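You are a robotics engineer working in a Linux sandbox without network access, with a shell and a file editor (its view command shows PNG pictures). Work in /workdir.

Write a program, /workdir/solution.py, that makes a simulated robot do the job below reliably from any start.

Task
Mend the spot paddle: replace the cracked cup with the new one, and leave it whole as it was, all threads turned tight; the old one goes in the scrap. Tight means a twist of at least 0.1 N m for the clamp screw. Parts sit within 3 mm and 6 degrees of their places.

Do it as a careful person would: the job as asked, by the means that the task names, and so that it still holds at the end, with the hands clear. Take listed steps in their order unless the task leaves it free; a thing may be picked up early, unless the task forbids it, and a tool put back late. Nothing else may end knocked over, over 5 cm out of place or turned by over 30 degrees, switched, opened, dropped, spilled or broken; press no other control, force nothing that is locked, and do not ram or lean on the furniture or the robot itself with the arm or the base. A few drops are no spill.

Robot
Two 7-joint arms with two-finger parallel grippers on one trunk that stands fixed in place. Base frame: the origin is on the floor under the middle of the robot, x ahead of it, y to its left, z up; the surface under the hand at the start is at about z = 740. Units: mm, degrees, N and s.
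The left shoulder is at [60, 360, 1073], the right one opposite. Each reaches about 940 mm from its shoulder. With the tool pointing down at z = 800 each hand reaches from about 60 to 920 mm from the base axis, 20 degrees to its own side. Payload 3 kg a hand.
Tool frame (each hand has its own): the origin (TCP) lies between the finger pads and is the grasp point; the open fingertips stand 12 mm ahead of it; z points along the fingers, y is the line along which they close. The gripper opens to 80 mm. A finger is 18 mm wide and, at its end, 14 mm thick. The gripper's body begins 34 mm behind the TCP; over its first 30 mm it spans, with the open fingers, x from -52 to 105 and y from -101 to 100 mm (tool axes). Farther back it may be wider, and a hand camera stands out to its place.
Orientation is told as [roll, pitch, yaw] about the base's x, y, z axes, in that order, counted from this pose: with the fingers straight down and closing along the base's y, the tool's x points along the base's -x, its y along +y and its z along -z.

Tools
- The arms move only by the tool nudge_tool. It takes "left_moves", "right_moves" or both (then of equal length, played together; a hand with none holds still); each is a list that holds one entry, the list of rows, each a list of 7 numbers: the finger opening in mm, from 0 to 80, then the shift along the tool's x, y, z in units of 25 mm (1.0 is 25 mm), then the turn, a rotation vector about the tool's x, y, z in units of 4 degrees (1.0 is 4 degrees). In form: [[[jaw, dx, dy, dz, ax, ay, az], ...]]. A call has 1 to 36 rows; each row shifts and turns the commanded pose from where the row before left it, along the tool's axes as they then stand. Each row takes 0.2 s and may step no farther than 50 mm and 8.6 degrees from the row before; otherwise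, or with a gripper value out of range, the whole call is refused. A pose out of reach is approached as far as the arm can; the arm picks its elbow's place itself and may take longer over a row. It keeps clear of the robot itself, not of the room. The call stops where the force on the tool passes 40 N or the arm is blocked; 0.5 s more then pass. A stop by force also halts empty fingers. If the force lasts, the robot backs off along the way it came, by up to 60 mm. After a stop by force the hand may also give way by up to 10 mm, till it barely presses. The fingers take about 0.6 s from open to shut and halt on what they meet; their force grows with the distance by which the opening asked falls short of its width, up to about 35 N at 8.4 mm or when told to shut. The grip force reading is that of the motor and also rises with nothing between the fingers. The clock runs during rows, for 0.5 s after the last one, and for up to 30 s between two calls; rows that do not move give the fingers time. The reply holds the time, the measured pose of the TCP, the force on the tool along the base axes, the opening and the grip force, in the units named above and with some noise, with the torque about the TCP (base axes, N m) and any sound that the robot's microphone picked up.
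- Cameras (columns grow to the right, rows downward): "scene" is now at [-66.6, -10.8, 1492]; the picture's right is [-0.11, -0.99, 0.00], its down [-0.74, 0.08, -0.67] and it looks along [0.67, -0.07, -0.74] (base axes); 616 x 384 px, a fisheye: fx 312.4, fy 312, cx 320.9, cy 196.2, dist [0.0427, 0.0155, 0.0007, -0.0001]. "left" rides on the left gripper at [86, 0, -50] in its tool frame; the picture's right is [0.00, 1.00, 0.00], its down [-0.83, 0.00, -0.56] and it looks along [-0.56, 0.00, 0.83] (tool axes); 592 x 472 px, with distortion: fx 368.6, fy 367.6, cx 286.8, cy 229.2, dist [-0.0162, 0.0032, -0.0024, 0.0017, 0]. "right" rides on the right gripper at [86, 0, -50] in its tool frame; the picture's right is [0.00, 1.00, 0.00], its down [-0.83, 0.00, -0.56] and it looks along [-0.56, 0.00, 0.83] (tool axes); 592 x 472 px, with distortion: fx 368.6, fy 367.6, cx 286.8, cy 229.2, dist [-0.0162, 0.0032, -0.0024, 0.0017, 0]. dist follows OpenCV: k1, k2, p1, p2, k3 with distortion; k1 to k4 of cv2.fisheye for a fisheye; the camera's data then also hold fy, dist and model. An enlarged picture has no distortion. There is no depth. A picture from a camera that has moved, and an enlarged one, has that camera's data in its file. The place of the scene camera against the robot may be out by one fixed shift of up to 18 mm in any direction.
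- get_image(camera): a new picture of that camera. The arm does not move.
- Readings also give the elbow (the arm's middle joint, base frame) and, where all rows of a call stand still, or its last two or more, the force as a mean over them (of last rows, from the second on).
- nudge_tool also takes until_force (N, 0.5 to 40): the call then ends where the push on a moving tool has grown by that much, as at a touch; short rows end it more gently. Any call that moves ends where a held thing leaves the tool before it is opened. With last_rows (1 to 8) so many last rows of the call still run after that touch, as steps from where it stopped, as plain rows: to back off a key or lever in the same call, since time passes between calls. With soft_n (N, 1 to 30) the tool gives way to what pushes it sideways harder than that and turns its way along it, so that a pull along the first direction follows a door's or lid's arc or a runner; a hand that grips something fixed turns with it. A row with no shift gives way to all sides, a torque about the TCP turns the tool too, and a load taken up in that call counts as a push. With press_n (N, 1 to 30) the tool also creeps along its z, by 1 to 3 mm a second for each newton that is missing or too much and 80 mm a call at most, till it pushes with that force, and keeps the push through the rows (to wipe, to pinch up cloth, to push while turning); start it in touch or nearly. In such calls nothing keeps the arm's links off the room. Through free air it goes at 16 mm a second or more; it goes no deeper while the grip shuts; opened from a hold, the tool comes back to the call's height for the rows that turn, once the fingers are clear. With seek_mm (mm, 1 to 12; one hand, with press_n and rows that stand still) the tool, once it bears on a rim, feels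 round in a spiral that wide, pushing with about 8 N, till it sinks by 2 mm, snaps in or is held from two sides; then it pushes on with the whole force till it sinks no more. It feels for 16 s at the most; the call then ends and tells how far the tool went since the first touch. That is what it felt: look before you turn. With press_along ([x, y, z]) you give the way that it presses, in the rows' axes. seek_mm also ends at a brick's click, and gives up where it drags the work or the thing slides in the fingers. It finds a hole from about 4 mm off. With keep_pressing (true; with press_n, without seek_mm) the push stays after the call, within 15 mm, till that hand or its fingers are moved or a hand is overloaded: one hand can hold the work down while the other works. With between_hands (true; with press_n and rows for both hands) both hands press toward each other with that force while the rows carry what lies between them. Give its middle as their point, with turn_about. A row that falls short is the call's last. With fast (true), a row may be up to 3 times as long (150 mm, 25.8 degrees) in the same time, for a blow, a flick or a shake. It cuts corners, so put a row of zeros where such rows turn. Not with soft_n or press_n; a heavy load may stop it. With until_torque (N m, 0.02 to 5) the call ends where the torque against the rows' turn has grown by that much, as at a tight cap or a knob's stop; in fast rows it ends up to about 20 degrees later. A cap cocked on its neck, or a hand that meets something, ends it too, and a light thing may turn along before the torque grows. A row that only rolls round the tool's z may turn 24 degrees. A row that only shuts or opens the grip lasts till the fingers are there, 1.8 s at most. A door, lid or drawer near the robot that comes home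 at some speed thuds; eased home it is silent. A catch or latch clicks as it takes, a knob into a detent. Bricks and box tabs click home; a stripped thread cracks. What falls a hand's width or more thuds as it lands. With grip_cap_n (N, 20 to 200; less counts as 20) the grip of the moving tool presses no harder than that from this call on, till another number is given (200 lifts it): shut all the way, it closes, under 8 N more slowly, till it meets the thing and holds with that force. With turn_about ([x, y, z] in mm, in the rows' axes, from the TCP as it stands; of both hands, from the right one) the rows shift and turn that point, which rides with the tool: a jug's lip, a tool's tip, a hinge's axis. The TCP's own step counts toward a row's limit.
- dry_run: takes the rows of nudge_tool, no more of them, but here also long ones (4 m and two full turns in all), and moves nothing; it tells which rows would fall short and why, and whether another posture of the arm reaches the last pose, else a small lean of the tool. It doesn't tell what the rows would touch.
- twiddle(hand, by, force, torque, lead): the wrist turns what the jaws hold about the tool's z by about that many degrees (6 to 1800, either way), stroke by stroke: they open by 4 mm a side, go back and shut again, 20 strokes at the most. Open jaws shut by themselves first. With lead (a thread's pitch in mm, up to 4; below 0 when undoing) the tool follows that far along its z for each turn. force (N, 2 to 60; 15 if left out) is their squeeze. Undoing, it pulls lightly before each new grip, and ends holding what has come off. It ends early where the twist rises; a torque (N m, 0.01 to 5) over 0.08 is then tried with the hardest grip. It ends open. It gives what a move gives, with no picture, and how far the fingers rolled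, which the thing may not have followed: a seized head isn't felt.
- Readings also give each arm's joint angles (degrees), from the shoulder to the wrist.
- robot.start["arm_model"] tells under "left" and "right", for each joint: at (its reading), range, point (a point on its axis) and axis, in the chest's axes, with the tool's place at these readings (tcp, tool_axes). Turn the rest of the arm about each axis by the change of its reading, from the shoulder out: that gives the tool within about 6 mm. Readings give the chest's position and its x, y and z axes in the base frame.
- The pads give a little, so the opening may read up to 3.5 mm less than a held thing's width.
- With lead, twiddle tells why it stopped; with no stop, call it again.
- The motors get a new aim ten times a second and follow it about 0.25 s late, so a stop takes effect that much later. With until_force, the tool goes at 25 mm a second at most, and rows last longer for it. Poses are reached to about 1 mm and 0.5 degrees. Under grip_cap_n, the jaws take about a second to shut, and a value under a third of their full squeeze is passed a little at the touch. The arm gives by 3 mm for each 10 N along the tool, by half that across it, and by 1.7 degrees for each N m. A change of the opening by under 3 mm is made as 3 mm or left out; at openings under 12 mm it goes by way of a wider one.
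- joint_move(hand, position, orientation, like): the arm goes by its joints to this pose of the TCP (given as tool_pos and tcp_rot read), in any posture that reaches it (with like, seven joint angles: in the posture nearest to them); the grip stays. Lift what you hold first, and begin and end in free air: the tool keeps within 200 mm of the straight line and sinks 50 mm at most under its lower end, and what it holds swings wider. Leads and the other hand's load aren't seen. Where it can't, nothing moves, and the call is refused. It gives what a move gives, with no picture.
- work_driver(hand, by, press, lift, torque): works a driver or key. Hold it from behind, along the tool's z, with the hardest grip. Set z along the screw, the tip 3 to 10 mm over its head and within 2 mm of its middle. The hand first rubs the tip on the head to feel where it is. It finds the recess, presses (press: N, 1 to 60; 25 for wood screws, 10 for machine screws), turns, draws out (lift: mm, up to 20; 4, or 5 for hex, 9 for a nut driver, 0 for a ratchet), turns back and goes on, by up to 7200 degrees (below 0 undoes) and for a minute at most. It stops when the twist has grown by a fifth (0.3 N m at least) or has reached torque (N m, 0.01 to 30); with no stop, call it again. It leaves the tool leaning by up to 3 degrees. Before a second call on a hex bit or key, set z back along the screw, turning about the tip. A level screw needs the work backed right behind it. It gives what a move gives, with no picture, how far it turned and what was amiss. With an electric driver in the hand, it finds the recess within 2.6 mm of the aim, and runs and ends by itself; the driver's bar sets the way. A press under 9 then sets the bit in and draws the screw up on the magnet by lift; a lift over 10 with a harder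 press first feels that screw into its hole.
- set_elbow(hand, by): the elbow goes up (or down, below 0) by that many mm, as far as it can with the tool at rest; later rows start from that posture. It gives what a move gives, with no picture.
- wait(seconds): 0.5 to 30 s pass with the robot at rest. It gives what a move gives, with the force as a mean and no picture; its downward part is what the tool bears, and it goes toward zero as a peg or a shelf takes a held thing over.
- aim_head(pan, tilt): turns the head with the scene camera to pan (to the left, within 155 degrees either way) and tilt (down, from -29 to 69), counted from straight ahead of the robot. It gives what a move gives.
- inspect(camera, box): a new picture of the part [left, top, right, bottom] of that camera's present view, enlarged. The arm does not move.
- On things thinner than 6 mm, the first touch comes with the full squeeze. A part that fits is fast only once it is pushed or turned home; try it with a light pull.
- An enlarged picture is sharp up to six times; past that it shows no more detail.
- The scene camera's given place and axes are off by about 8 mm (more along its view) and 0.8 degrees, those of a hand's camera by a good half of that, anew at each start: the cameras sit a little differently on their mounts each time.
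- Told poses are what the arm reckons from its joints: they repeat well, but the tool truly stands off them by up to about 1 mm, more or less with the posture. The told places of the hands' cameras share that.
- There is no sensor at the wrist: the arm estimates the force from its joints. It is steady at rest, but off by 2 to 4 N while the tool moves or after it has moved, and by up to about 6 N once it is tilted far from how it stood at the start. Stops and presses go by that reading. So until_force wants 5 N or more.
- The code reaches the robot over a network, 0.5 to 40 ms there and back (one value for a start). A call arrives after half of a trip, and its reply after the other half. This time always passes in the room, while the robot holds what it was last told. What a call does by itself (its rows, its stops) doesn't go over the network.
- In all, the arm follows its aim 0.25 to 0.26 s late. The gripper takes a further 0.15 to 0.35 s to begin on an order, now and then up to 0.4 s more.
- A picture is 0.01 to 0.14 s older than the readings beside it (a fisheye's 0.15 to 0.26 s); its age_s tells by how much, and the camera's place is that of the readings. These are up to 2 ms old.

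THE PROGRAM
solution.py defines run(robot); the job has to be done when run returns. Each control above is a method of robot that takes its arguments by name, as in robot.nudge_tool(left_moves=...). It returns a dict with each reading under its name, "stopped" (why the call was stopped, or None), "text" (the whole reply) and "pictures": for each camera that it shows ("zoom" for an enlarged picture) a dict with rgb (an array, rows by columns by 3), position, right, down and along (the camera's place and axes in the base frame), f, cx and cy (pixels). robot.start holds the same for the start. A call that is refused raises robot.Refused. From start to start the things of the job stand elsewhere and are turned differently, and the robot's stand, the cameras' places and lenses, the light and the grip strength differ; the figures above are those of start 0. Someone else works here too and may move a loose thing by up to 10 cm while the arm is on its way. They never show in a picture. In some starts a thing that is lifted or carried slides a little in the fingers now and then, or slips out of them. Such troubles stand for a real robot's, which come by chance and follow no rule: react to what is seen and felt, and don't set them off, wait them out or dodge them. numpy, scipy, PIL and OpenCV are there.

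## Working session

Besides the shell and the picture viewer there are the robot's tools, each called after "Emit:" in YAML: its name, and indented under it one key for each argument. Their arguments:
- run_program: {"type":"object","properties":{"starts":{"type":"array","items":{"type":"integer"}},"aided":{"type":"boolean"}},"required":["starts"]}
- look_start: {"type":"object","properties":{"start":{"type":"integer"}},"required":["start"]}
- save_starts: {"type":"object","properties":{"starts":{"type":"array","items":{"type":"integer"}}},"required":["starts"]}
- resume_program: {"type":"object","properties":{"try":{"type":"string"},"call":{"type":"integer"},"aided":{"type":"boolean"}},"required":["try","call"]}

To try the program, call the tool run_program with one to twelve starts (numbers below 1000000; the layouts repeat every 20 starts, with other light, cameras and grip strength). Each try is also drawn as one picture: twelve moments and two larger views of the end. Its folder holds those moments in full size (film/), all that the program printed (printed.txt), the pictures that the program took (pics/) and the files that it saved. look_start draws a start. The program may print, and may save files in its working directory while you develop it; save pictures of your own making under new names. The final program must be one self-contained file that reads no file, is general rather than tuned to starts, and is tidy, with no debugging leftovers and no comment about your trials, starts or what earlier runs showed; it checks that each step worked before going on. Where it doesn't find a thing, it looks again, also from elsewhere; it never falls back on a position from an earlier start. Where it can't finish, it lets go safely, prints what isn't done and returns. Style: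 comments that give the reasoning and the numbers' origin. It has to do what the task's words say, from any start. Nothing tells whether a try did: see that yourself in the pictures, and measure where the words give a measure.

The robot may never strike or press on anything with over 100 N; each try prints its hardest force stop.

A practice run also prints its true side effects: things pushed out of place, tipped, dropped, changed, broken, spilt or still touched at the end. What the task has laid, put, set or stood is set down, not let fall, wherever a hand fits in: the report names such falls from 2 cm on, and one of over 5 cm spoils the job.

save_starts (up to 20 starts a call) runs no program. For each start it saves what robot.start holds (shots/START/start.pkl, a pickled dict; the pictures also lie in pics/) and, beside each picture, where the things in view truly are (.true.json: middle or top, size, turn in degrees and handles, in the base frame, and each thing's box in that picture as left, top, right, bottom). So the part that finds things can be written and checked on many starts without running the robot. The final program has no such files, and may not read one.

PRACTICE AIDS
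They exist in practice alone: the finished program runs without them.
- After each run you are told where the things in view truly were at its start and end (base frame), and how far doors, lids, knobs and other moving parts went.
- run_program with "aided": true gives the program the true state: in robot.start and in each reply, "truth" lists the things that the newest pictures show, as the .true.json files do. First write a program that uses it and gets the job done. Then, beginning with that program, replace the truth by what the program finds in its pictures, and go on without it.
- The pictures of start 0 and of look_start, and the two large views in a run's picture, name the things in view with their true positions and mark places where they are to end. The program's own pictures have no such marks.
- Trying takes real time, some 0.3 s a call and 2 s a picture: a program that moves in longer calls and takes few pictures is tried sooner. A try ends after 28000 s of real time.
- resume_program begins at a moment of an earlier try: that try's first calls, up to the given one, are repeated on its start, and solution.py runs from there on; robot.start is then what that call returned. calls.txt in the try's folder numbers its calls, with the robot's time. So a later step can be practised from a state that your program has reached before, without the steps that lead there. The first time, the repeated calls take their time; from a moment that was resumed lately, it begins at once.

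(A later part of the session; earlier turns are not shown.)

```bash
cd /workdir && awk '/FIT v56/,/FIT v68/' runs/028_start123/log.txt | cut -c1-190
```

```text
FIT v56 carrier True 0.87 0.75 at [404.4  -0.3 747.9   0.1   0.   -0.5] moved [ 0.3 -0.1  0.1 -0.1  0.   0. ] ERR [ 0.4 -0.1 -0.6] yaw -0.5 tilt 0/0
> spin left screw 1 24
> straddle left screw 130
  327 583.4 r [404.2, 35.5, 863.9] [0.0, -0.2, 89.1] F[-0.8, 0.6, -0.1] gap 18.0 j7 -20.7  
  328 585.5 r [404.5, 35.5, 862.9] [-0.1, 0.0, 129.5] F[-0.2, -1.1, 0.7] gap 18.0 j7 -56.6  
FIT v57 carrier True 0.85 0.94 at [404.4  -0.7 747.9   0.1  -0.1  -0.4] moved [ 0.  -0.4  0.   0.1 -0.1  0. ] ERR [ 0.4 -0.5 -0.6] yaw -0.4 tilt 0/0
  330 587.2 r [404.5, 35.2, 829.7] [-0.1, 0.0, 129.4] F[-0.7, 0.2, 0.5] gap 18.0 j7 -53.2  
  331 588.9 r [404.8, 35.6, 821.0] [-0.1, 0.0, 129.4] F[-1.3, -0.5, 1.1] gap 18.0 j7 -52.3  
  332 590.4 r [405.3, 35.5, 818.1] [0.0, 0.1, 129.4] F[-3.2, -2.1, 9.5] gap 18.4 j7 -52.0  
  333 591.6 r [405.0, 35.3, 820.3] [-0.1, 0.0, 129.4] F[-1.1, -0.4, 1.2] gap 18.0 j7 -52.3  
  334 592.3 r [405.1, 35.2, 819.1] [-0.1, 0.0, 129.4] F[-0.9, -0.4, 1.1] gap 18.0 j7 -52.2  
  335 593.4 r [405.2, 35.3, 819.2] [-0.1, 0.0, 129.9] F[-0.6, -0.2, 1.1] gap 9.5 j7 -52.6  
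  336 595.5 r [404.4, 35.2, 818.1] [0.0, -0.1, 62.0] F[-1.1, -1.6, 1.2] gap 17.7 j7 7.7 row 7 (right hand): F passed its limit at 40 N (the readings are from  
> straddle left screw 130
  337 596.2 r [404.4, 35.2, 818.2] [0.0, -0.2, 62.0] F[-1.1, -1.9, 0.8] gap 17.7 j7 7.8  
  338 599.1 r [404.2, 35.0, 863.5] [-0.2, -0.2, 129.6] F[-1.6, 0.5, 1.4] gap 17.7 j7 -57.7  
FIT v58 carrier True 0.88 0.94 at [404.6  -0.2 747.7   0.1  -0.1  -0.3] moved [ 0.2  0.5 -0.2 -0.   0.   0.2] ERR [ 0.6 -0.1 -0.7] yaw -0.3 tilt 0/0
  340 600.8 r [404.5, 35.8, 829.2] [-0.2, -0.2, 129.5] F[-1.7, 0.8, 0.7] gap 17.7 j7 -54.0  
  341 602.5 r [404.6, 35.3, 820.5] [-0.2, -0.2, 129.6] F[-1.8, 1.0, 0.0] gap 17.7 j7 -53.2  
  342 604.0 r [404.8, 35.5, 818.2] [0.0, 0.0, 129.9] F[-2.9, -1.3, 9.0] gap 17.9 j7 -53.3  
  343 605.1 r [404.8, 35.6, 820.2] [-0.1, -0.1, 130.0] F[-0.2, 0.6, 0.2] gap 17.7 j7 -53.6  
  344 605.8 r [405.0, 35.7, 819.1] [-0.1, -0.1, 130.0] F[-0.7, 0.4, 0.6] gap 17.7 j7 -53.5  
  345 606.9 r [405.1, 35.8, 819.1] [-0.1, -0.1, 130.0] F[-0.4, 0.8, 0.8] gap 9.9 j7 -53.5  
  346 616.7 r [404.8, 35.8, 818.4] [-0.1, 0.1, 129.7] F[-2.0, -1.1, 0.0] gap 9.7 j7 -52.3  
  347 626.6 r [405.1, 35.3, 818.4] [-0.2, 0.2, 129.9] F[-1.1, -2.1, 0.9] gap 9.5 j7 -52.3  
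  348 636.5 r [404.9, 35.6, 818.9] [-0.4, 0.2, 129.7] F[-2.4, 0.1, 1.4] gap 9.7 j7 -52.1  
  349 646.6 r [405.0, 35.5, 818.7] [-0.2, 0.2, 130.0] F[-1.0, -0.1, 2.1] gap 9.5 j7 -52.5  
  350 656.9 r [404.9, 35.9, 819.2] [-0.1, 0.1, 129.8] F[-2.2, 0.0, -0.5] gap 9.2 j7 -52.6  
  351 666.6 r [404.7, 36.0, 819.2] [-0.3, 0.2, 130.1] F[-1.9, 0.9, 1.0] gap 9.0 j7 -52.7  
  352 676.5 r [404.9, 35.9, 819.1] [-0.1, 0.2, 129.8] F[2.3, -0.7, 1.4] gap 9.0 j7 -52.7  
  353 686.5 r [404.9, 35.8, 818.9] [-0.2, 0.4, 129.8] F[-1.7, -1.7, 1.1] gap 9.0 j7 -51.9  
  354 692.8 r [404.7, 35.3, 819.1] [-0.1, 0.2, 84.7] F[0.1, 0.1, -0.2] gap 16.0 j7 -15.2  
  355 694.0 r [404.7, 35.3, 819.1] [-0.1, 0.2, 84.7] F[0.2, 0.1, -0.1] gap 19.0 j7 -15.2  
  356 695.7 r [404.8, 36.3, 831.2] [-0.4, 0.4, 130.0] F[-1.0, -0.9, 1.3] gap 19.0 j7 -56.1  
  357 696.6 r [404.8, 36.3, 831.2] [-0.4, 0.4, 130.0] F[-1.1, -0.9, 1.3] gap 0.0 j7 -56.1  
  358 697.3 r [404.6, 36.5, 824.8] [-0.4, 0.4, 130.0] F[-0.7, -1.2, 1.4] gap 0.0 j7 -55.5  
  359 698.8 r [405.3, 36.3, 822.3] [-0.4, 0.4, 130.0] F[-2.3, -3.7, 9.1] gap 0.0 j7 -55.2  
  360 700.1 r [404.7, 35.3, 848.4] [-0.4, 0.4, 130.0] F[-1.0, -0.5, 1.0] gap 0.0 j7 -58.1  
> spin left screw 1 9
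> straddle left screw 130
  361 701.2 r [404.8, 35.3, 848.3] [-0.4, 0.4, 130.0] F[-0.9, -0.5, 1.0] gap 18.0 j7 -58.1  
  362 702.6 r [405.6, 35.5, 862.6] [-0.1, -0.3, 129.5] F[-1.8, -0.7, 1.0] gap 18.0 j7 -60.2  
FIT v59 carrier True 0.83 0.94 at [404.5  -0.4 747.8   0.2  -0.2  -0.3] moved [-0.1 -0.2  0.1  0.  -0.1 -0.1] ERR [ 0.4 -0.3 -0.7] yaw -0.3 tilt 0/0
  364 704.2 r [404.3, 35.2, 830.1] [-0.2, -0.3, 129.5] F[-1.7, 0.6, 0.3] gap 18.0 j7 -56.6  
  365 706.2 r [404.7, 35.3, 820.8] [-0.1, -0.3, 129.5] F[-1.7, -0.7, 0.9] gap 18.0 j7 -55.7  
  366 707.9 r [405.0, 35.1, 818.2] [-0.3, 0.2, 129.5] F[-3.7, -3.3, 9.1] gap 18.4 j7 -54.9  
  367 709.0 r [404.8, 35.2, 819.7] [-0.5, 0.1, 129.5] F[-2.0, -0.9, 0.5] gap 18.0 j7 -55.0  
  368 709.7 r [404.8, 35.4, 818.5] [-0.5, 0.1, 129.5] F[-1.6, -0.8, 0.2] gap 18.0 j7 -54.9  
  369 710.8 r [404.9, 35.5, 818.7] [-0.4, 0.1, 129.5] F[-0.9, 0.1, 1.2] gap 8.8 j7 -55.0  
  370 720.5 r [404.7, 35.7, 818.7] [-0.2, 0.2, 129.9] F[-2.4, -1.0, 3.1] gap 9.0 j7 -55.3  
  371 730.2 r [404.7, 35.5, 818.7] [-0.2, 0.2, 129.7] F[-0.3, -1.4, 3.0] gap 9.0 j7 -55.0  
  372 740.0 r [405.0, 35.2, 818.7] [-0.2, 0.2, 129.6] F[0.5, -1.4, 1.0] gap 9.0 j7 -55.1  
  373 753.5 r [404.0, 34.4, 819.3] [-0.2, 0.0, 83.0] F[0.7, -0.5, 0.6] gap 16.0 j7 -16.3  
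  374 754.7 r [404.0, 34.4, 819.3] [-0.2, 0.0, 83.0] F[0.7, -0.5, 0.6] gap 19.0 j7 -16.3  
  375 756.5 r [405.7, 35.9, 830.7] [-0.4, 0.3, 129.7] F[-1.8, -0.4, 1.1] gap 19.0 j7 -58.6  
  376 758.0 r [405.7, 36.1, 830.6] [-0.4, 0.3, 129.8] F[-2.0, -0.4, 1.2] gap 0.0 j7 -58.6  
  377 758.7 r [404.4, 35.9, 825.1] [0.1, 0.0, 129.8] F[-0.8, -1.3, 1.0] gap 0.0 j7 -58.6  
  378 760.2 r [405.1, 35.0, 822.2] [0.0, 0.1, 129.9] F[-3.0, -2.7, 8.6] gap 0.0 j7 -58.3  
  379 761.5 r [405.2, 34.7, 848.5] [0.1, 0.1, 129.8] F[-1.1, -1.0, 0.8] gap 0.0 j7 -61.1  
> spin left screw 1 9
> straddle left screw 130
  380 762.9 r [405.1, 34.7, 848.4] [-0.4, 0.3, 129.8] F[-1.0, -1.2, 0.8] gap 18.0 j7 -60.6  
  381 764.2 r [404.8, 35.8, 862.9] [-0.4, 0.3, 129.8] F[-1.3, -1.0, -0.2] gap 18.0 j7 -62.1  
FIT v60 carrier True 0.85 0.94 at [404.3  -0.3 747.9   0.1  -0.2  -0.1] moved [-0.2  0.1  0.  -0.  -0.   0.3] ERR [ 0.2 -0.3 -0.7] yaw -0.1 tilt 0/0
  383 765.8 r [404.1, 35.4, 829.7] [-0.4, 0.3, 129.8] F[-1.6, -2.8, 2.2] gap 18.0 j7 -58.4  
  384 767.5 r [404.4, 35.9, 820.8] [0.0, 0.1, 129.8] F[-0.8, -1.5, 2.5] gap 18.0 j7 -58.1  
  385 769.1 r [404.6, 35.9, 818.1] [0.0, 0.1, 129.8] F[0.1, -3.2, 9.4] gap 18.4 j7 -57.7  
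  386 770.2 r [403.9, 35.6, 820.3] [0.1, 0.1, 129.8] F[-0.4, -1.2, 2.1] gap 18.0 j7 -58.0  
  387 770.9 r [403.9, 35.7, 819.2] [0.0, 0.1, 129.8] F[-0.8, -1.6, 2.2] gap 18.0 j7 -57.9  
  388 771.8 r [404.3, 35.9, 819.4] [-0.2, -0.2, 129.8] F[0.8, -1.8, 2.4] gap 9.0 j7 -58.1  
  389 782.1 r [403.9, 35.6, 819.2] [-0.3, 0.0, 129.9] F[0.1, -1.1, 1.7] gap 8.8 j7 -57.7  
  390 792.0 r [403.7, 35.8, 819.1] [-0.2, 0.1, 129.9] F[1.6, 1.3, 0.1] gap 8.8 j7 -57.5  
  391 802.1 r [403.9, 35.6, 819.3] [-0.2, 0.2, 129.7] F[-0.3, -1.8, 1.9] gap 9.0 j7 -57.3  
  392 813.2 r [403.8, 35.7, 819.3] [-0.2, 0.2, 127.0] F[-0.3, -0.4, 1.0] gap 16.0 j7 -54.9 the twist at the wrist rose to the torque asked for 
  393 814.5 r [403.8, 35.7, 819.2] [-0.2, 0.2, 127.0] F[-0.3, -0.4, 1.0] gap 19.0 j7 -54.9  
  394 815.4 r [403.9, 35.2, 830.5] [-0.3, 0.2, 129.8] F[0.1, 1.0, 1.3] gap 19.0 j7 -58.6  
  395 816.5 r [403.9, 35.3, 830.6] [-0.3, 0.2, 129.8] F[0.0, 0.9, 1.4] gap 0.0 j7 -58.6  
  396 817.2 r [403.7, 35.4, 825.7] [-0.3, 0.2, 129.8] F[-0.9, 1.3, 2.2] gap 0.0 j7 -58.0  
  397 818.7 r [403.8, 35.6, 822.2] [-0.3, 0.2, 129.7] F[-3.3, -1.5, 6.9] gap 0.0 j7 -57.6  
  398 820.0 r [404.1, 35.6, 849.4] [-0.3, 0.2, 129.7] F[-1.9, 0.0, 1.7] gap 0.0 j7 -60.6  
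> bring right right screw carrier [  0. -36.  62.   0.   0.   0.]
  399 822.4 r [364.4, -180.2, 831.1] [0.2, 0.1, 89.9] F[-0.9, 0.0, 0.4] gap 18.0 j7 -57.5  
FIT v61 stand True 0.82 0.92 at [ 365.1 -157.5  747.9    0.     0.    -0.1] moved [0.4 0.2 0.  0.  0.  0. ] 
> pick right right screw [   0.     0.    12.7  127.3 -127.3   -0. ]
  401 823.9 r [364.8, -179.5, 801.8] [0.2, 0.2, 89.9] F[-1.5, -0.7, 1.1] gap 18.0 j7 -40.9  
  402 826.4 r [365.0, -179.9, 787.8] [0.2, 0.1, 89.9] F[-0.5, -1.0, 1.9] gap 18.0 j7 -35.3  
  403 827.1 r [364.7, -179.9, 788.7] [0.2, 0.2, 89.9] F[-0.2, -0.7, 1.7] gap 18.0 j7 -35.7  
  404 828.6 r [365.3, -179.6, 783.8] [0.2, 0.1, 89.9] F[-1.0, -0.2, 0.6] gap 18.0 j7 -33.9  
  405 829.3 r [365.4, -179.8, 785.1] [0.2, 0.1, 89.9] F[-0.3, -0.2, 0.9] gap 18.0 j7 -34.3  
  406 830.3 r [364.3, -179.7, 785.4] [0.2, 0.1, 90.0] F[-0.7, -0.2, 1.6] gap 9.7 j7 -34.4  
  407 832.0 r [364.4, -180.1, 814.4] [0.2, 0.1, 89.9] F[-0.5, -0.2, 0.1] gap 9.5 j7 -47.5  
> put right carrier [  0. -36.  62.   0.   0.   0.]
  408 834.7 r [404.4, -36.4, 856.9] [-0.3, 0.0, 89.8] F[-0.4, 0.1, 0.1] gap 9.5 j7 -30.5  
HELD v62 right screw [0.78, 0.76, 0.75] [-0.1 -0.4 -0.1 -0.1 -0.1 -0. ] ERR [0.2 0.3 0.2] yaw -40.2 tilt 0/1
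FIT v63 carrier True 0.76 0.83 at [403.8   0.1 747.9  -0.   -0.1  -0. ] moved [-0.5  0.4  0.  -0.2  0.1  0. ] ERR [-0.2  0.2 -0.6] yaw -0.0 tilt 0/0
  411 836.4 r [404.2, -35.5, 847.7] [0.1, 0.1, 89.9] F[-0.2, 0.2, 0.1] gap 9.5 j7 -29.2  
  412 837.3 r [403.9, -35.7, 844.4] [0.2, 0.1, 89.8] F[-0.7, -0.3, -0.9] gap 9.5 j7 -28.7  
  413 840.8 r [404.3, -35.6, 823.4] [0.2, 0.1, 89.8] F[-1.9, -0.9, -0.6] gap 9.5 j7 -25.2  
  414 841.9 r [404.3, -35.6, 823.4] [0.2, 0.1, 89.8] F[-1.9, -0.9, -0.5] gap 17.7 j7 -25.2  
  415 843.2 r [404.0, -35.9, 853.4] [0.2, 0.1, 89.8] F[-1.8, 0.2, -0.9] gap 17.7 j7 -30.3  
  416 844.6 r [403.7, -35.5, 864.2] [0.2, 0.1, 89.8] F[-1.2, -0.4, -0.8] gap 17.7 j7 -32.4  
FIT v64 right screw True 0.75 1.00 at [403.3 -37.7 809.9  -0.   -0.1  -0. ] moved [-0.4 -1.9 -0.   0.   0.  -0. ] ERR [-0.7 -1.7  0.5] yaw -40.0 tilt 0/0
FIT v65 carrier True 0.81 0.88 at [403.4  -0.  747.8  -0.   -0.1  -0. ] moved [-0.4 -0.2 -0.   0.  -0.  -0. ] ERR [-0.6 -0.  -0.6] yaw -0.0 tilt 0/0
> spin right screw 1 24
> straddle right screw 130
  418 845.6 r [403.7, -35.5, 864.2] [0.2, 0.1, 89.8] F[-1.2, -0.4, -0.8] gap 17.7 j7 -32.4  
  419 847.7 r [403.1, -35.8, 863.4] [0.1, 0.0, 129.9] F[-0.7, 1.5, 0.4] gap 17.7 j7 -68.8  
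FIT v66 carrier True 0.83 0.87 at [404.   -0.6 747.9  -0.   -0.1  -0.1] moved [ 0.6 -0.5  0.1  0.  -0.1 -0. ] ERR [-0.1 -0.6 -0.5] yaw -0.1 tilt 0/0
  421 849.4 r [403.7, -36.2, 830.7] [0.1, 0.0, 129.9] F[-0.6, 2.1, 0.0] gap 17.7 j7 -63.0  
  422 851.3 r [404.2, -36.4, 821.7] [0.1, 0.0, 129.9] F[-0.8, 1.5, 1.6] gap 17.7 j7 -61.5  
  423 852.8 r [404.0, -36.6, 818.2] [0.0, 0.0, 129.9] F[-2.3, -1.5, 11.4] gap 17.7 j7 -61.0  
  424 853.9 r [404.1, -36.5, 819.8] [0.1, 0.0, 129.9] F[-0.5, 1.0, 2.0] gap 17.7 j7 -61.3  
  425 854.6 r [404.1, -36.7, 818.7] [0.1, 0.0, 129.9] F[-0.5, 0.9, 2.1] gap 17.7 j7 -61.1  
  426 855.7 r [404.0, -36.4, 818.9] [-0.4, 0.2, 129.9] F[-0.1, 1.5, 2.4] gap 9.9 j7 -60.5  
  427 865.8 r [403.7, -36.5, 819.2] [-0.2, -0.1, 130.0] F[-0.5, 1.0, 0.5] gap 9.7 j7 -60.4  
  428 875.7 r [403.7, -36.5, 819.0] [0.0, 0.1, 130.0] F[-2.5, -2.2, 1.4] gap 9.5 j7 -60.6  
  429 885.9 r [404.0, -37.0, 819.1] [-0.2, 0.1, 129.9] F[-1.8, -2.5, 3.6] gap 9.7 j7 -61.0  
  430 895.8 r [403.2, -36.0, 818.9] [-0.2, 0.2, 129.8] F[-3.7, 0.2, 0.3] gap 9.5 j7 -60.0  
  431 905.3 r [403.5, -37.0, 818.4] [0.0, 0.3, 130.0] F[-4.0, -2.4, 1.1] gap 9.5 j7 -60.4  
  432 915.4 r [403.4, -37.1, 819.2] [0.0, 0.2, 129.9] F[-3.8, -2.2, 0.8] gap 9.5 j7 -60.6  
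  433 925.5 r [403.3, -36.9, 819.2] [-0.2, 0.3, 129.8] F[-3.7, -2.4, 1.6] gap 9.2 j7 -60.5  
  434 935.2 r [403.2, -36.6, 819.0] [-0.1, 0.2, 129.8] F[-3.3, -3.3, 0.7] gap 9.2 j7 -61.0  
  435 949.6 r [403.2, -36.9, 819.5] [-0.1, 0.0, 101.1] F[-0.8, 0.5, 1.3] gap 17.0 j7 -37.5  
  436 950.4 r [403.2, -36.9, 819.5] [-0.1, 0.0, 101.1] F[-0.8, 0.5, 1.2] gap 17.0 j7 -37.5  
  437 951.7 r [403.0, -36.9, 830.8] [-0.2, 0.1, 129.8] F[-0.8, -1.7, 0.2] gap 17.0 j7 -64.7  
  438 952.6 r [402.9, -36.4, 831.0] [-0.2, 0.1, 129.8] F[-0.8, -1.8, 0.3] gap 0.0 j7 -64.6  
  439 953.3 r [403.1, -36.5, 824.7] [-0.2, 0.2, 129.8] F[-0.6, -1.8, 0.8] gap 0.0 j7 -63.6  
  440 954.8 r [403.0, -36.2, 822.4] [-0.2, 0.2, 129.8] F[-2.8, -4.6, 9.7] gap 0.0 j7 -63.1  
  441 956.1 r [402.8, -36.0, 848.8] [-0.2, 0.1, 129.7] F[-1.3, -0.7, 2.3] gap 0.0 j7 -67.8  
> spin right screw 1 9
> straddle right screw 130
  442 957.2 r [402.8, -36.0, 848.7] [-0.2, 0.1, 129.7] F[-1.5, -0.5, 2.5] gap 18.0 j7 -67.8  
  443 958.5 r [403.9, -36.4, 862.5] [-0.2, 0.1, 129.7] F[-1.0, 0.2, 0.9] gap 18.0 j7 -70.6  
FIT v67 carrier True 0.82 0.89 at [403.6  -1.1 747.9  -0.   -0.   -0.5] moved [-0.4 -0.5 -0.   0.   0.1 -0.5] ERR [ 0.6  0.2 -0.6] yaw -0.5 tilt 0/0
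  445 960.3 r [403.5, -36.6, 829.9] [0.3, -0.1, 129.8] F[-0.7, 0.7, 0.3] gap 18.0 j7 -65.2  
  446 962.2 r [403.7, -36.9, 820.6] [0.3, -0.1, 129.8] F[0.1, 0.4, 1.2] gap 18.0 j7 -63.7  
  447 963.7 r [403.8, -36.9, 818.1] [0.0, 0.0, 129.2] F[-2.1, -1.7, 10.1] gap 17.9 j7 -62.7  
  448 964.8 r [402.9, -37.4, 819.7] [0.2, -0.1, 129.3] F[-0.4, 0.2, 0.7] gap 18.0 j7 -63.1  
  449 965.5 r [402.9, -37.0, 819.2] [0.2, -0.1, 129.3] F[-0.8, 0.3, 0.5] gap 18.0 j7 -62.9  
  450 966.6 r [403.1, -36.8, 819.4] [0.1, -0.1, 129.3] F[-0.2, 0.9, 1.1] gap 9.2 j7 -62.9  
  451 976.4 r [403.1, -37.3, 819.2] [0.3, 0.1, 129.3] F[-0.4, -2.1, 1.3] gap 9.2 j7 -63.4  
  452 985.9 r [402.7, -37.3, 819.1] [-0.1, 0.2, 129.4] F[-3.3, -1.2, 1.2] gap 9.2 j7 -62.4  
  453 995.6 r [403.3, -37.6, 819.0] [0.2, 0.1, 129.3] F[-3.9, -0.8, 0.6] gap 9.2 j7 -63.1  
  454 1009.6 r [403.1, -37.7, 819.2] [0.1, -0.1, 90.7] F[-0.6, 0.7, 2.9] gap 17.2 j7 -29.5 the twist at the wrist rose to the torque asked for 
  455 1010.3 r [403.1, -37.7, 819.2] [0.1, -0.1, 90.7] F[-0.7, 0.8, 3.0] gap 17.2 j7 -29.5  
  456 1011.9 r [402.6, -37.7, 831.1] [0.0, 0.1, 129.1] F[-2.4, 0.0, -0.1] gap 17.2 j7 -65.2  
  457 1013.0 r [402.6, -37.7, 831.1] [0.0, 0.1, 129.1] F[-2.5, 0.0, -0.1] gap 0.0 j7 -65.1  
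  458 1013.9 r [403.1, -37.1, 825.8] [0.4, -0.1, 129.1] F[-0.9, -0.4, -0.3] gap 0.0 j7 -64.7  
  459 1015.4 r [403.3, -37.4, 822.1] [0.4, -0.1, 129.1] F[-3.0, -2.4, 8.6] gap 0.0 j7 -64.2  
  460 1016.7 r [403.1, -37.8, 849.0] [0.4, -0.1, 129.1] F[-2.7, 0.0, 1.0] gap 0.0 j7 -68.9  
> bring left screw cover carrier [ 0.  0. 59.  0.  0.  0.]
  461 1021.7 r [450.2, -429.6, 1020.3] [-0.2, -0.2, 0.1] F[-2.5, 0.5, 0.8] gap 0.0 j7 -23.9  
  462 1025.4 l [310.5, 190.8, 814.7] [0.0, 0.3, -89.6] F[-1.1, -0.9, -0.9] gap 33.8 j7 -54.5  
FIT v68 screw cover True 0.95 0.76 at [311.5 190.1 756.   -0.   -0.    0.5] moved [ 0.3 -0.1  0.1 -0.  -0.   0.1] ERR [ 0.5 -0.8 -0. ] yaw -0.5 tilt 0/0
```

```bash
cd /workdir && ls runs/028_start123 | grep -v "^[vd][0-9]" ; grep -n -i twiddle runs/028_start123/calls.txt | cut -c1-300; tail -30 runs/028_start123/printed.txt | cut -c1-400; ls runs | tr '\n' ' '
```

```text
calls.txt
film
film.png
log.txt
pics
printed.txt
solution.py
354:354 692.8 s twiddle
373:373 753.5 s twiddle
392:392 813.2 s twiddle
435:435 949.6 s twiddle
454:454 1009.6 s twiddle
[320s #136] Trying again: the fingers missed the pad strip.
[332s #146] Trying again: the fingers missed the pad strip.
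[344s #156] Trying again: the fingers missed the pad strip.
[493s #254] Trying again: the fingers missed the left screw.
[506s #264] Trying again: the fingers missed the left screw.
[518s #274] Trying again: the fingers missed the left screw.
[530s #284] Trying again: the fingers missed the left screw.
[542s #294] Trying again: the fingers missed the left screw.
[555s #304] Trying again: the fingers missed the left screw.
[1051s #484] The paddle is mended.
cpu 19
002_start0 003_start0 004_start0 005_start0 006_start1 006_start10 006_start2 006_start3 006_start4 006_start5 006_start6 006_start7 006_start8 006_start9 007_start0 008_start0 009_start0 010_start0 011_start0 012_start0 013_start0 014_start0 015_start0 016_start0 017_start0 018_start0 019_start0 020_start0 021_start0 022_start100 023_start100 024_start101 024_start102 024_start103 024_start104 024_start105 024_start106 024_start107 024_start108 024_start109 024_start110 024_start111 024_start112 025_start100 026_start100 027_start120 027_start121 027_start124 027_start132 028_start120 028_start121 028_start123 028_start124 028_start132 028_start135 
```

```bash
cd /workdir && grep -l -i "twist" runs/*/printed.txt runs/*/log.txt 2>/dev/null | head -30; grep -h -i "twist\|fingers rolled" runs/0[01]*/printed.txt | cut -c1-330 | head -50
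```

```text
runs/014_start0/printed.txt
runs/020_start0/printed.txt
runs/025_start100/printed.txt
runs/026_start100/printed.txt
runs/028_start123/log.txt
fingers rolled: -139.0
0.1  the twist at the wrist rose to the torque asked for {'stopped': 'the twist at the wrist rose to the torque asked for', 'time': 710.8, 'fingers rolled': 2.0, 'strokes': 2} [0.0, 0.1, 79.9] -82.0 -91.0
0.15  None {'stopped': None, 'time': 718.0, 'fingers rolled': 25.0, 'strokes': 1} [-0.1, 0.1, 74.7] -82.0 -91.0
0.2  None {'stopped': None, 'time': 724.8, 'fingers rolled': 25.0, 'strokes': 1} [0.2, 0.0, 75.0] -82.0 -91.0
0.3  None {'stopped': None, 'time': 731.5, 'fingers rolled': 25.0, 'strokes': 1} [0.0, 0.0, 75.2] -82.0 -91.0
```

```bash
cd /workdir && for r in 014_start0 020_start0 025_start100 026_start100; do echo == $r; grep -n -i -B3 -A3 "twist\|rolled" runs/$r/printed.txt | cut -c1-260 | head -60; done
```

```text
== 014_start0
9-7 shut -0.08 turned -0.03 -0.05 open -0.1 -0.09 gap 9.7 [455.8, 84.8, 818.1] -81.0 -91.0
10-8 shut -0.16 turned 0.01 -0.04 open -0.1 -0.09 gap 9.7 [455.9, 84.8, 818.1] -83.0 -91.0
11-9 shut -0.1 turned -0.1 -0.1 open -0.2 -0.21 gap 9.7 [456.0, 84.9, 818.3] -83.0 -91.0
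12:0.1  the twist at the wrist rose to the torque asked for {'stopped': 'the twist at the wrist rose to the torque asked for', 'time': 710.8, 'fingers rolled': 2.0, 'strokes': 2} [0.0, 0.1, 79.9] -82.0 -91.0
13:0.15  None {'stopped': None, 'time': 718.0, 'fingers rolled': 25.0, 'strokes': 1} [-0.1, 0.1, 74.7] -82.0 -91.0
14:0.2  None {'stopped': None, 'time': 724.8, 'fingers rolled': 25.0, 'strokes': 1} [0.2, 0.0, 75.0] -82.0 -91.0
15:0.3  None {'stopped': None, 'time': 731.5, 'fingers rolled': 25.0, 'strokes': 1} [0.0, 0.0, 75.2] -82.0 -91.0
== 020_start0
11-l 91.5 [454.9, 86.0, 1001.4] [-0.1, 0.0, -0.2] e [-0.1  0.  -0.6] F [0.8, 0.21, -0.66] T [-0.13, -0.18, -0.17] gap 32.7 34.6  
12-   T clamp screw [455.0, 86.0, 796.0] -90.0 0 [783.0, 810.0]
13-   T cross screwdriver [452.0, 86.0, 922.0] -176.0 87 [819.0, 1025.0]
14:{'stopped': 'the twist has grown', 'time': 110.6, 'turned': 5.0}
15:l 110.6 [456.8, 85.0, 989.0] [-0.2, 0.2, -25.3] e [  1.8  -1.  -13. ] F [1.5, 0.5, -0.3] T [0.13, 0.11, 0.14] gap 32.7 34.8 the twist has grown 
16-   T clamp screw [455.0, 86.0, 796.0] -105.0 0 [783.0, 810.0]
17-   T clamp screw [455.0, 14.0, 796.0] -90.0 0 [783.0, 810.0]
18-   T cross screwdriver [452.0, 87.0, 909.0] 158.0 86 [806.0, 1012.0]
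== 025_start100
64-  61 104.1 r [454.8, 86.3, 819.8] [0.1, 0.0, 49.6] F[-2.0, 0.0, 1.6] M[0.24, -0.24, 0.16] gap 9.4 35.4 el1304 j7 4.8  
65-  62 105.0 r [454.8, 86.1, 819.7] [0.1, 0.0, 50.0] F[-0.4, -0.5, -1.2] M[0.29, -0.16, 0.11] gap 18.5 0.0 el1304 j7 4.4  
66-  63 106.1 r [454.8, 86.3, 819.8] [0.1, 0.0, 50.1] F[-0.3, -0.3, -1.1] M[0.27, -0.16, 0.1] gap 18.5 0.0 el1304 j7 4.4  
67:TWIST 0 [0.16, 0.16, 0.1] 49.6 49.6 50.1
68-   screw 0 ([455.0, 86.0, 797.0], 54.0, 0, [783.0, 810.0]) car -90.0
69-  64 108.5 r [455.4, 86.3, 819.8] [0.3, 0.1, 129.9] F[0.8, -0.2, -0.8] M[0.09, 0.0, -0.02] gap 9.1 35.7 el1295 j7 -65.8  
70-  65 110.4 r [454.9, 86.3, 819.6] [0.0, -0.2, 50.1] F[0.4, -0.6, -1.6] M[0.24, -0.03, -0.03] gap 9.1 36.3 el1303 j7 4.8  
71-  66 111.5 r [454.9, 86.3, 819.6] [0.1, -0.2, 50.2] F[0.3, -0.6, -1.6] M[0.25, -0.01, -0.03] gap 9.1 35.6 el1303 j7 4.8  
72-  67 112.7 r [454.9, 86.3, 819.6] [0.1, -0.2, 50.2] F[0.4, -0.7, -1.5] M[0.24, -0.02, -0.02] gap 17.9 0.1 el1303 j7 4.8  
73-  68 113.8 r [454.8, 86.2, 819.5] [0.1, -0.2, 50.2] F[0.2, -0.8, -1.5] M[0.25, -0.03, -0.03] gap 17.9 0.0 el1303 j7 4.8  
74:TWIST 1 [-0.03, -0.03, -0.03] 50.1 50.2 50.2
75-   screw 1 ([455.0, 86.0, 797.0], -25.0, 0, [783.0, 810.0]) car -90.0
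76-  69 116.2 r [455.0, 86.5, 820.0] [0.0, 0.1, 130.1] F[1.8, 2.4, -0.2] M[0.12, -0.07, -0.02] gap 9.1 35.7 el1296 j7 -66.3  
77-  70 118.1 r [455.3, 86.5, 819.8] [-0.1, 0.0, 50.2] F[0.7, -1.4, -0.5] M[0.37, 0.01, -0.01] gap 8.8 36.4 el1303 j7 4.5  
78-  71 119.2 r [455.3, 86.5, 819.8] [-0.1, 0.0, 50.2] F[0.7, -1.8, -0.7] M[0.34, -0.01, 0.02] gap 8.8 35.7 el1303 j7 4.4  
79-  72 120.4 r [455.2, 86.5, 819.8] [-0.1, 0.0, 50.2] F[0.1, -1.8, -1.0] M[0.38, -0.03, -0.03] gap 17.9 0.0 el1303 j7 4.4  
80-  73 121.5 r [455.3, 86.5, 819.8] [-0.1, 0.0, 50.2] F[0.2, -2.0, -1.1] M[0.39, -0.02, -0.03] gap 17.9 0.1 el1303 j7 4.4  
81:TWIST 2 [-0.01, 0.02, -0.03] 50.2 50.2 50.2
82-   screw 2 ([455.0, 86.0, 796.0], -93.0, 0, [783.0, 810.0]) car -90.0
83-  74 123.9 r [455.2, 86.3, 819.6] [-0.2, 0.1, 130.0] F[0.9, -1.5, -0.6] M[0.3, 0.01, 0.01] gap 9.1 35.8 el1296 j7 -65.7  
84-  75 125.8 r [454.7, 86.0, 819.2] [-0.2, 0.1, 49.9] F[0.1, -1.7, -0.1] M[0.22, -0.15, 0.08] gap 8.8 36.1 el1303 j7 5.2  
85-  76 126.9 r [454.7, 86.0, 819.2] [-0.2, 0.1, 50.0] F[0.7, -1.6, 0.1] M[0.26, -0.07, 0.01] gap 8.8 35.9 el1303 j7 5.2  
86-  77 128.1 r [454.7, 86.0, 819.2] [-0.2, 0.1, 50.0] F[-0.3, -0.7, -0.1] M[0.19, -0.2, 0.03] gap 17.9 0.0 el1303 j7 5.2  
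87-  78 129.2 r [454.7, 86.0, 819.2] [-0.2, 0.1, 50.0] F[0.1, -0.9, -0.2] M[0.21, -0.16, 0.03] gap 17.9 0.0 el1303 j7 5.2  
88:TWIST 3 [0.08, 0.01, 0.03] 49.9 50.0 50.0
89-   screw 3 ([454.0, 86.0, 796.0], -94.0, 0, [783.0, 810.0]) car -90.0
90-  79 131.6 r [455.2, 86.2, 819.5] [-0.3, 0.0, 130.1] F[0.1, -0.9, -0.4] M[0.08, -0.12, 0.08] gap 9.1 36.2 el1297 j7 -66.4  
91-  80 133.5 r [455.1, 86.4, 819.2] [0.0, -0.1, 50.0] F[0.1, -0.1, -0.8] M[0.2, -0.08, 0.04] gap 8.8 36.7 el1303 j7 4.5  
92-  81 134.6 r [455.1, 86.4, 819.2] [0.0, -0.1, 50.0] F[0.6, -0.7, -0.9] M[0.21, -0.08, 0.12] gap 8.8 35.6 el1303 j7 4.4  
93-  82 135.8 r [455.1, 86.4, 819.2] [0.0, -0.1, 50.0] F[0.2, -0.5, -0.9] M[0.22, -0.09, 0.03] gap 17.7 0.0 el1303 j7 4.4  
94-  83 136.9 r [455.1, 86.4, 819.2] [0.0, -0.1, 50.0] F[0.3, -0.5, -0.9] M[0.21, -0.08, 0.03] gap 17.7 0.0 el1303 j7 4.4  
95:TWIST 4 [0.04, 0.12, 0.03] 50.0 50.0 50.0
96-   screw 4 ([454.0, 86.0, 796.0], -94.0, 0, [783.0, 810.0]) car -90.0
97-  84 139.6 r [454.9, 86.1, 819.7] [0.0, 0.3, 130.2] F[-1.2, -0.4, -0.8] M[0.09, -0.16, 0.06] gap 9.1 35.6 el1296 j7 -65.8  
98-  85 141.6 r [454.5, 86.1, 819.3] [0.1, -0.1, 50.1] F[-1.4, -1.2, -0.9] M[0.08, 0.01, 0.06] gap 8.8 35.6 el1303 j7 4.7  
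99-  86 142.7 r [454.5, 86.1, 819.3] [0.1, -0.1, 50.1] F[-1.3, -1.2, -0.8] M[0.0, -0.02, 0.01] gap 8.8 35.9 el1303 j7 4.7  
100-  87 143.9 r [455.4, 86.5, 819.4] [0.1, -0.1, 50.1] F[-0.3, -0.3, -1.2] M[0.13, -0.2, -0.01] gap 17.7 0.1 el1303 j7 4.6  
101-  88 145.0 r [455.4, 86.5, 819.4] [0.1, -0.1, 50.1] F[-0.2, -0.4, -1.0] M[0.14, -0.19, -0.01] gap 17.7 0.1 el1303 j7 4.6  
102:TWIST 5 [0.06, 0.01, -0.01] 50.1 50.1 50.1
103-   screw 5 ([454.0, 86.0, 796.0], -94.0, 0, [783.0, 810.0]) car -90.0
104-  89 147.3 r [455.3, 86.1, 819.6] [-0.2, 0.3, 130.2] F[0.8, 0.9, 0.0] M[0.05, -0.11, 0.09] gap 9.1 35.6 el1297 j7 -66.3  
105-  90 149.3 r [454.5, 86.3, 819.2] [0.1, -0.1, 50.1] F[-1.1, -0.1, -1.1] M[0.22, -0.11, 0.1] gap 8.8 36.1 el1303 j7 4.2  
106-  91 150.4 r [454.5, 86.3, 819.2] [0.1, -0.1, 50.2] F[-1.1, -0.2, -1.1] M[0.18, -0.14, 0.14] gap 8.8 36.8 el1303 j7 4.2  
107-  92 151.6 r [454.5, 86.3, 819.2] [0.1, -0.1, 50.2] F[-0.3, -0.6, -1.1] M[0.26, -0.09, 0.07] gap 17.7 0.1 el1303 j7 4.2  
108-  93 152.7 r [454.5, 86.3, 819.2] [0.1, -0.1, 50.2] F[-0.4, -0.4, -1.1] M[0.24, -0.1, 0.06] gap 17.7 0.1 el1303 j7 4.2  
109:TWIST 6 [0.1, 0.14, 0.06] 50.1 50.2 50.2
110-   screw 6 ([454.0, 86.0, 796.0], -95.0, 0, [783.0, 810.0]) car -90.0
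111-  94 155.0 r [454.5, 86.4, 820.2] [0.1, 0.1, 130.1] F[-0.4, 0.2, 0.9] M[0.13, -0.1, 0.08] gap 9.1 35.8 el1296 j7 -65.9  
112-  95 156.5 r [454.5, 86.4, 820.2] [0.1, 0.1, 130.1] F[0.8, -0.3, -0.3] M[0.13, -0.09, 0.07] gap 17.9 0.1 el1296 j7 -65.9  
== 026_start100
1:45 0.12 170.3 [454.6, 86.1, 819.1] [-0.1, 0.0, 107.0] 16.9 [] | the twist at the wrist rose to the torque asked for {'fingers rolled': 21.0, 'strokes': 2}
2:45 0.12 184.2 [454.8, 85.7, 820.0] [0.1, 0.3, 105.6] 16.1 [] | the twist at the wrist rose to the torque asked for {'fingers rolled': 19.0, 'strokes': 2}
3:45 0.2 192.3 [453.5, 86.2, 819.4] [-0.1, -0.1, 85.0] 16.4 [] | None {'fingers rolled': 45.0, 'strokes': 1}
4:45 0.1 207.2 [454.7, 86.4, 819.2] [0.1, 0.2, 107.1] 16.9 [] | the twist at the wrist rose to the torque asked for {'fingers rolled': 20.0, 'strokes': 2}
5:45 0.12 229.6 [454.5, 86.4, 819.9] [0.0, -0.2, 84.8] 16.1 [] | None {'fingers rolled': 45.0, 'strokes': 1}
6:45 0.12 238.0 [454.6, 86.0, 819.4] [0.2, 0.3, 85.3] 17.2 [] | None {'fingers rolled': 45.0, 'strokes': 1}
7:45 0.12 251.6 [454.3, 86.5, 819.9] [0.1, 0.4, 117.8] 16.9 [] | the twist at the wrist rose to the torque asked for {'fingers rolled': 11.0, 'strokes': 2}
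8:45 0.12 264.8 [454.9, 86.0, 820.0] [0.0, 0.0, 113.1] 16.1 [] | the twist at the wrist rose to the torque asked for {'fingers rolled': 10.0, 'strokes': 2}
9:45 0.12 278.3 [454.5, 86.5, 820.0] [-0.1, 0.0, 109.8] 16.1 [] | the twist at the wrist rose to the torque asked for {'fingers rolled': 11.0, 'strokes': 2}
10:45 0.12 291.5 [453.8, 87.9, 819.6] [0.0, 0.0, 110.9] 16.1 [] | the twist at the wrist rose to the torque asked for {'fingers rolled': 10.0, 'strokes': 2}
```

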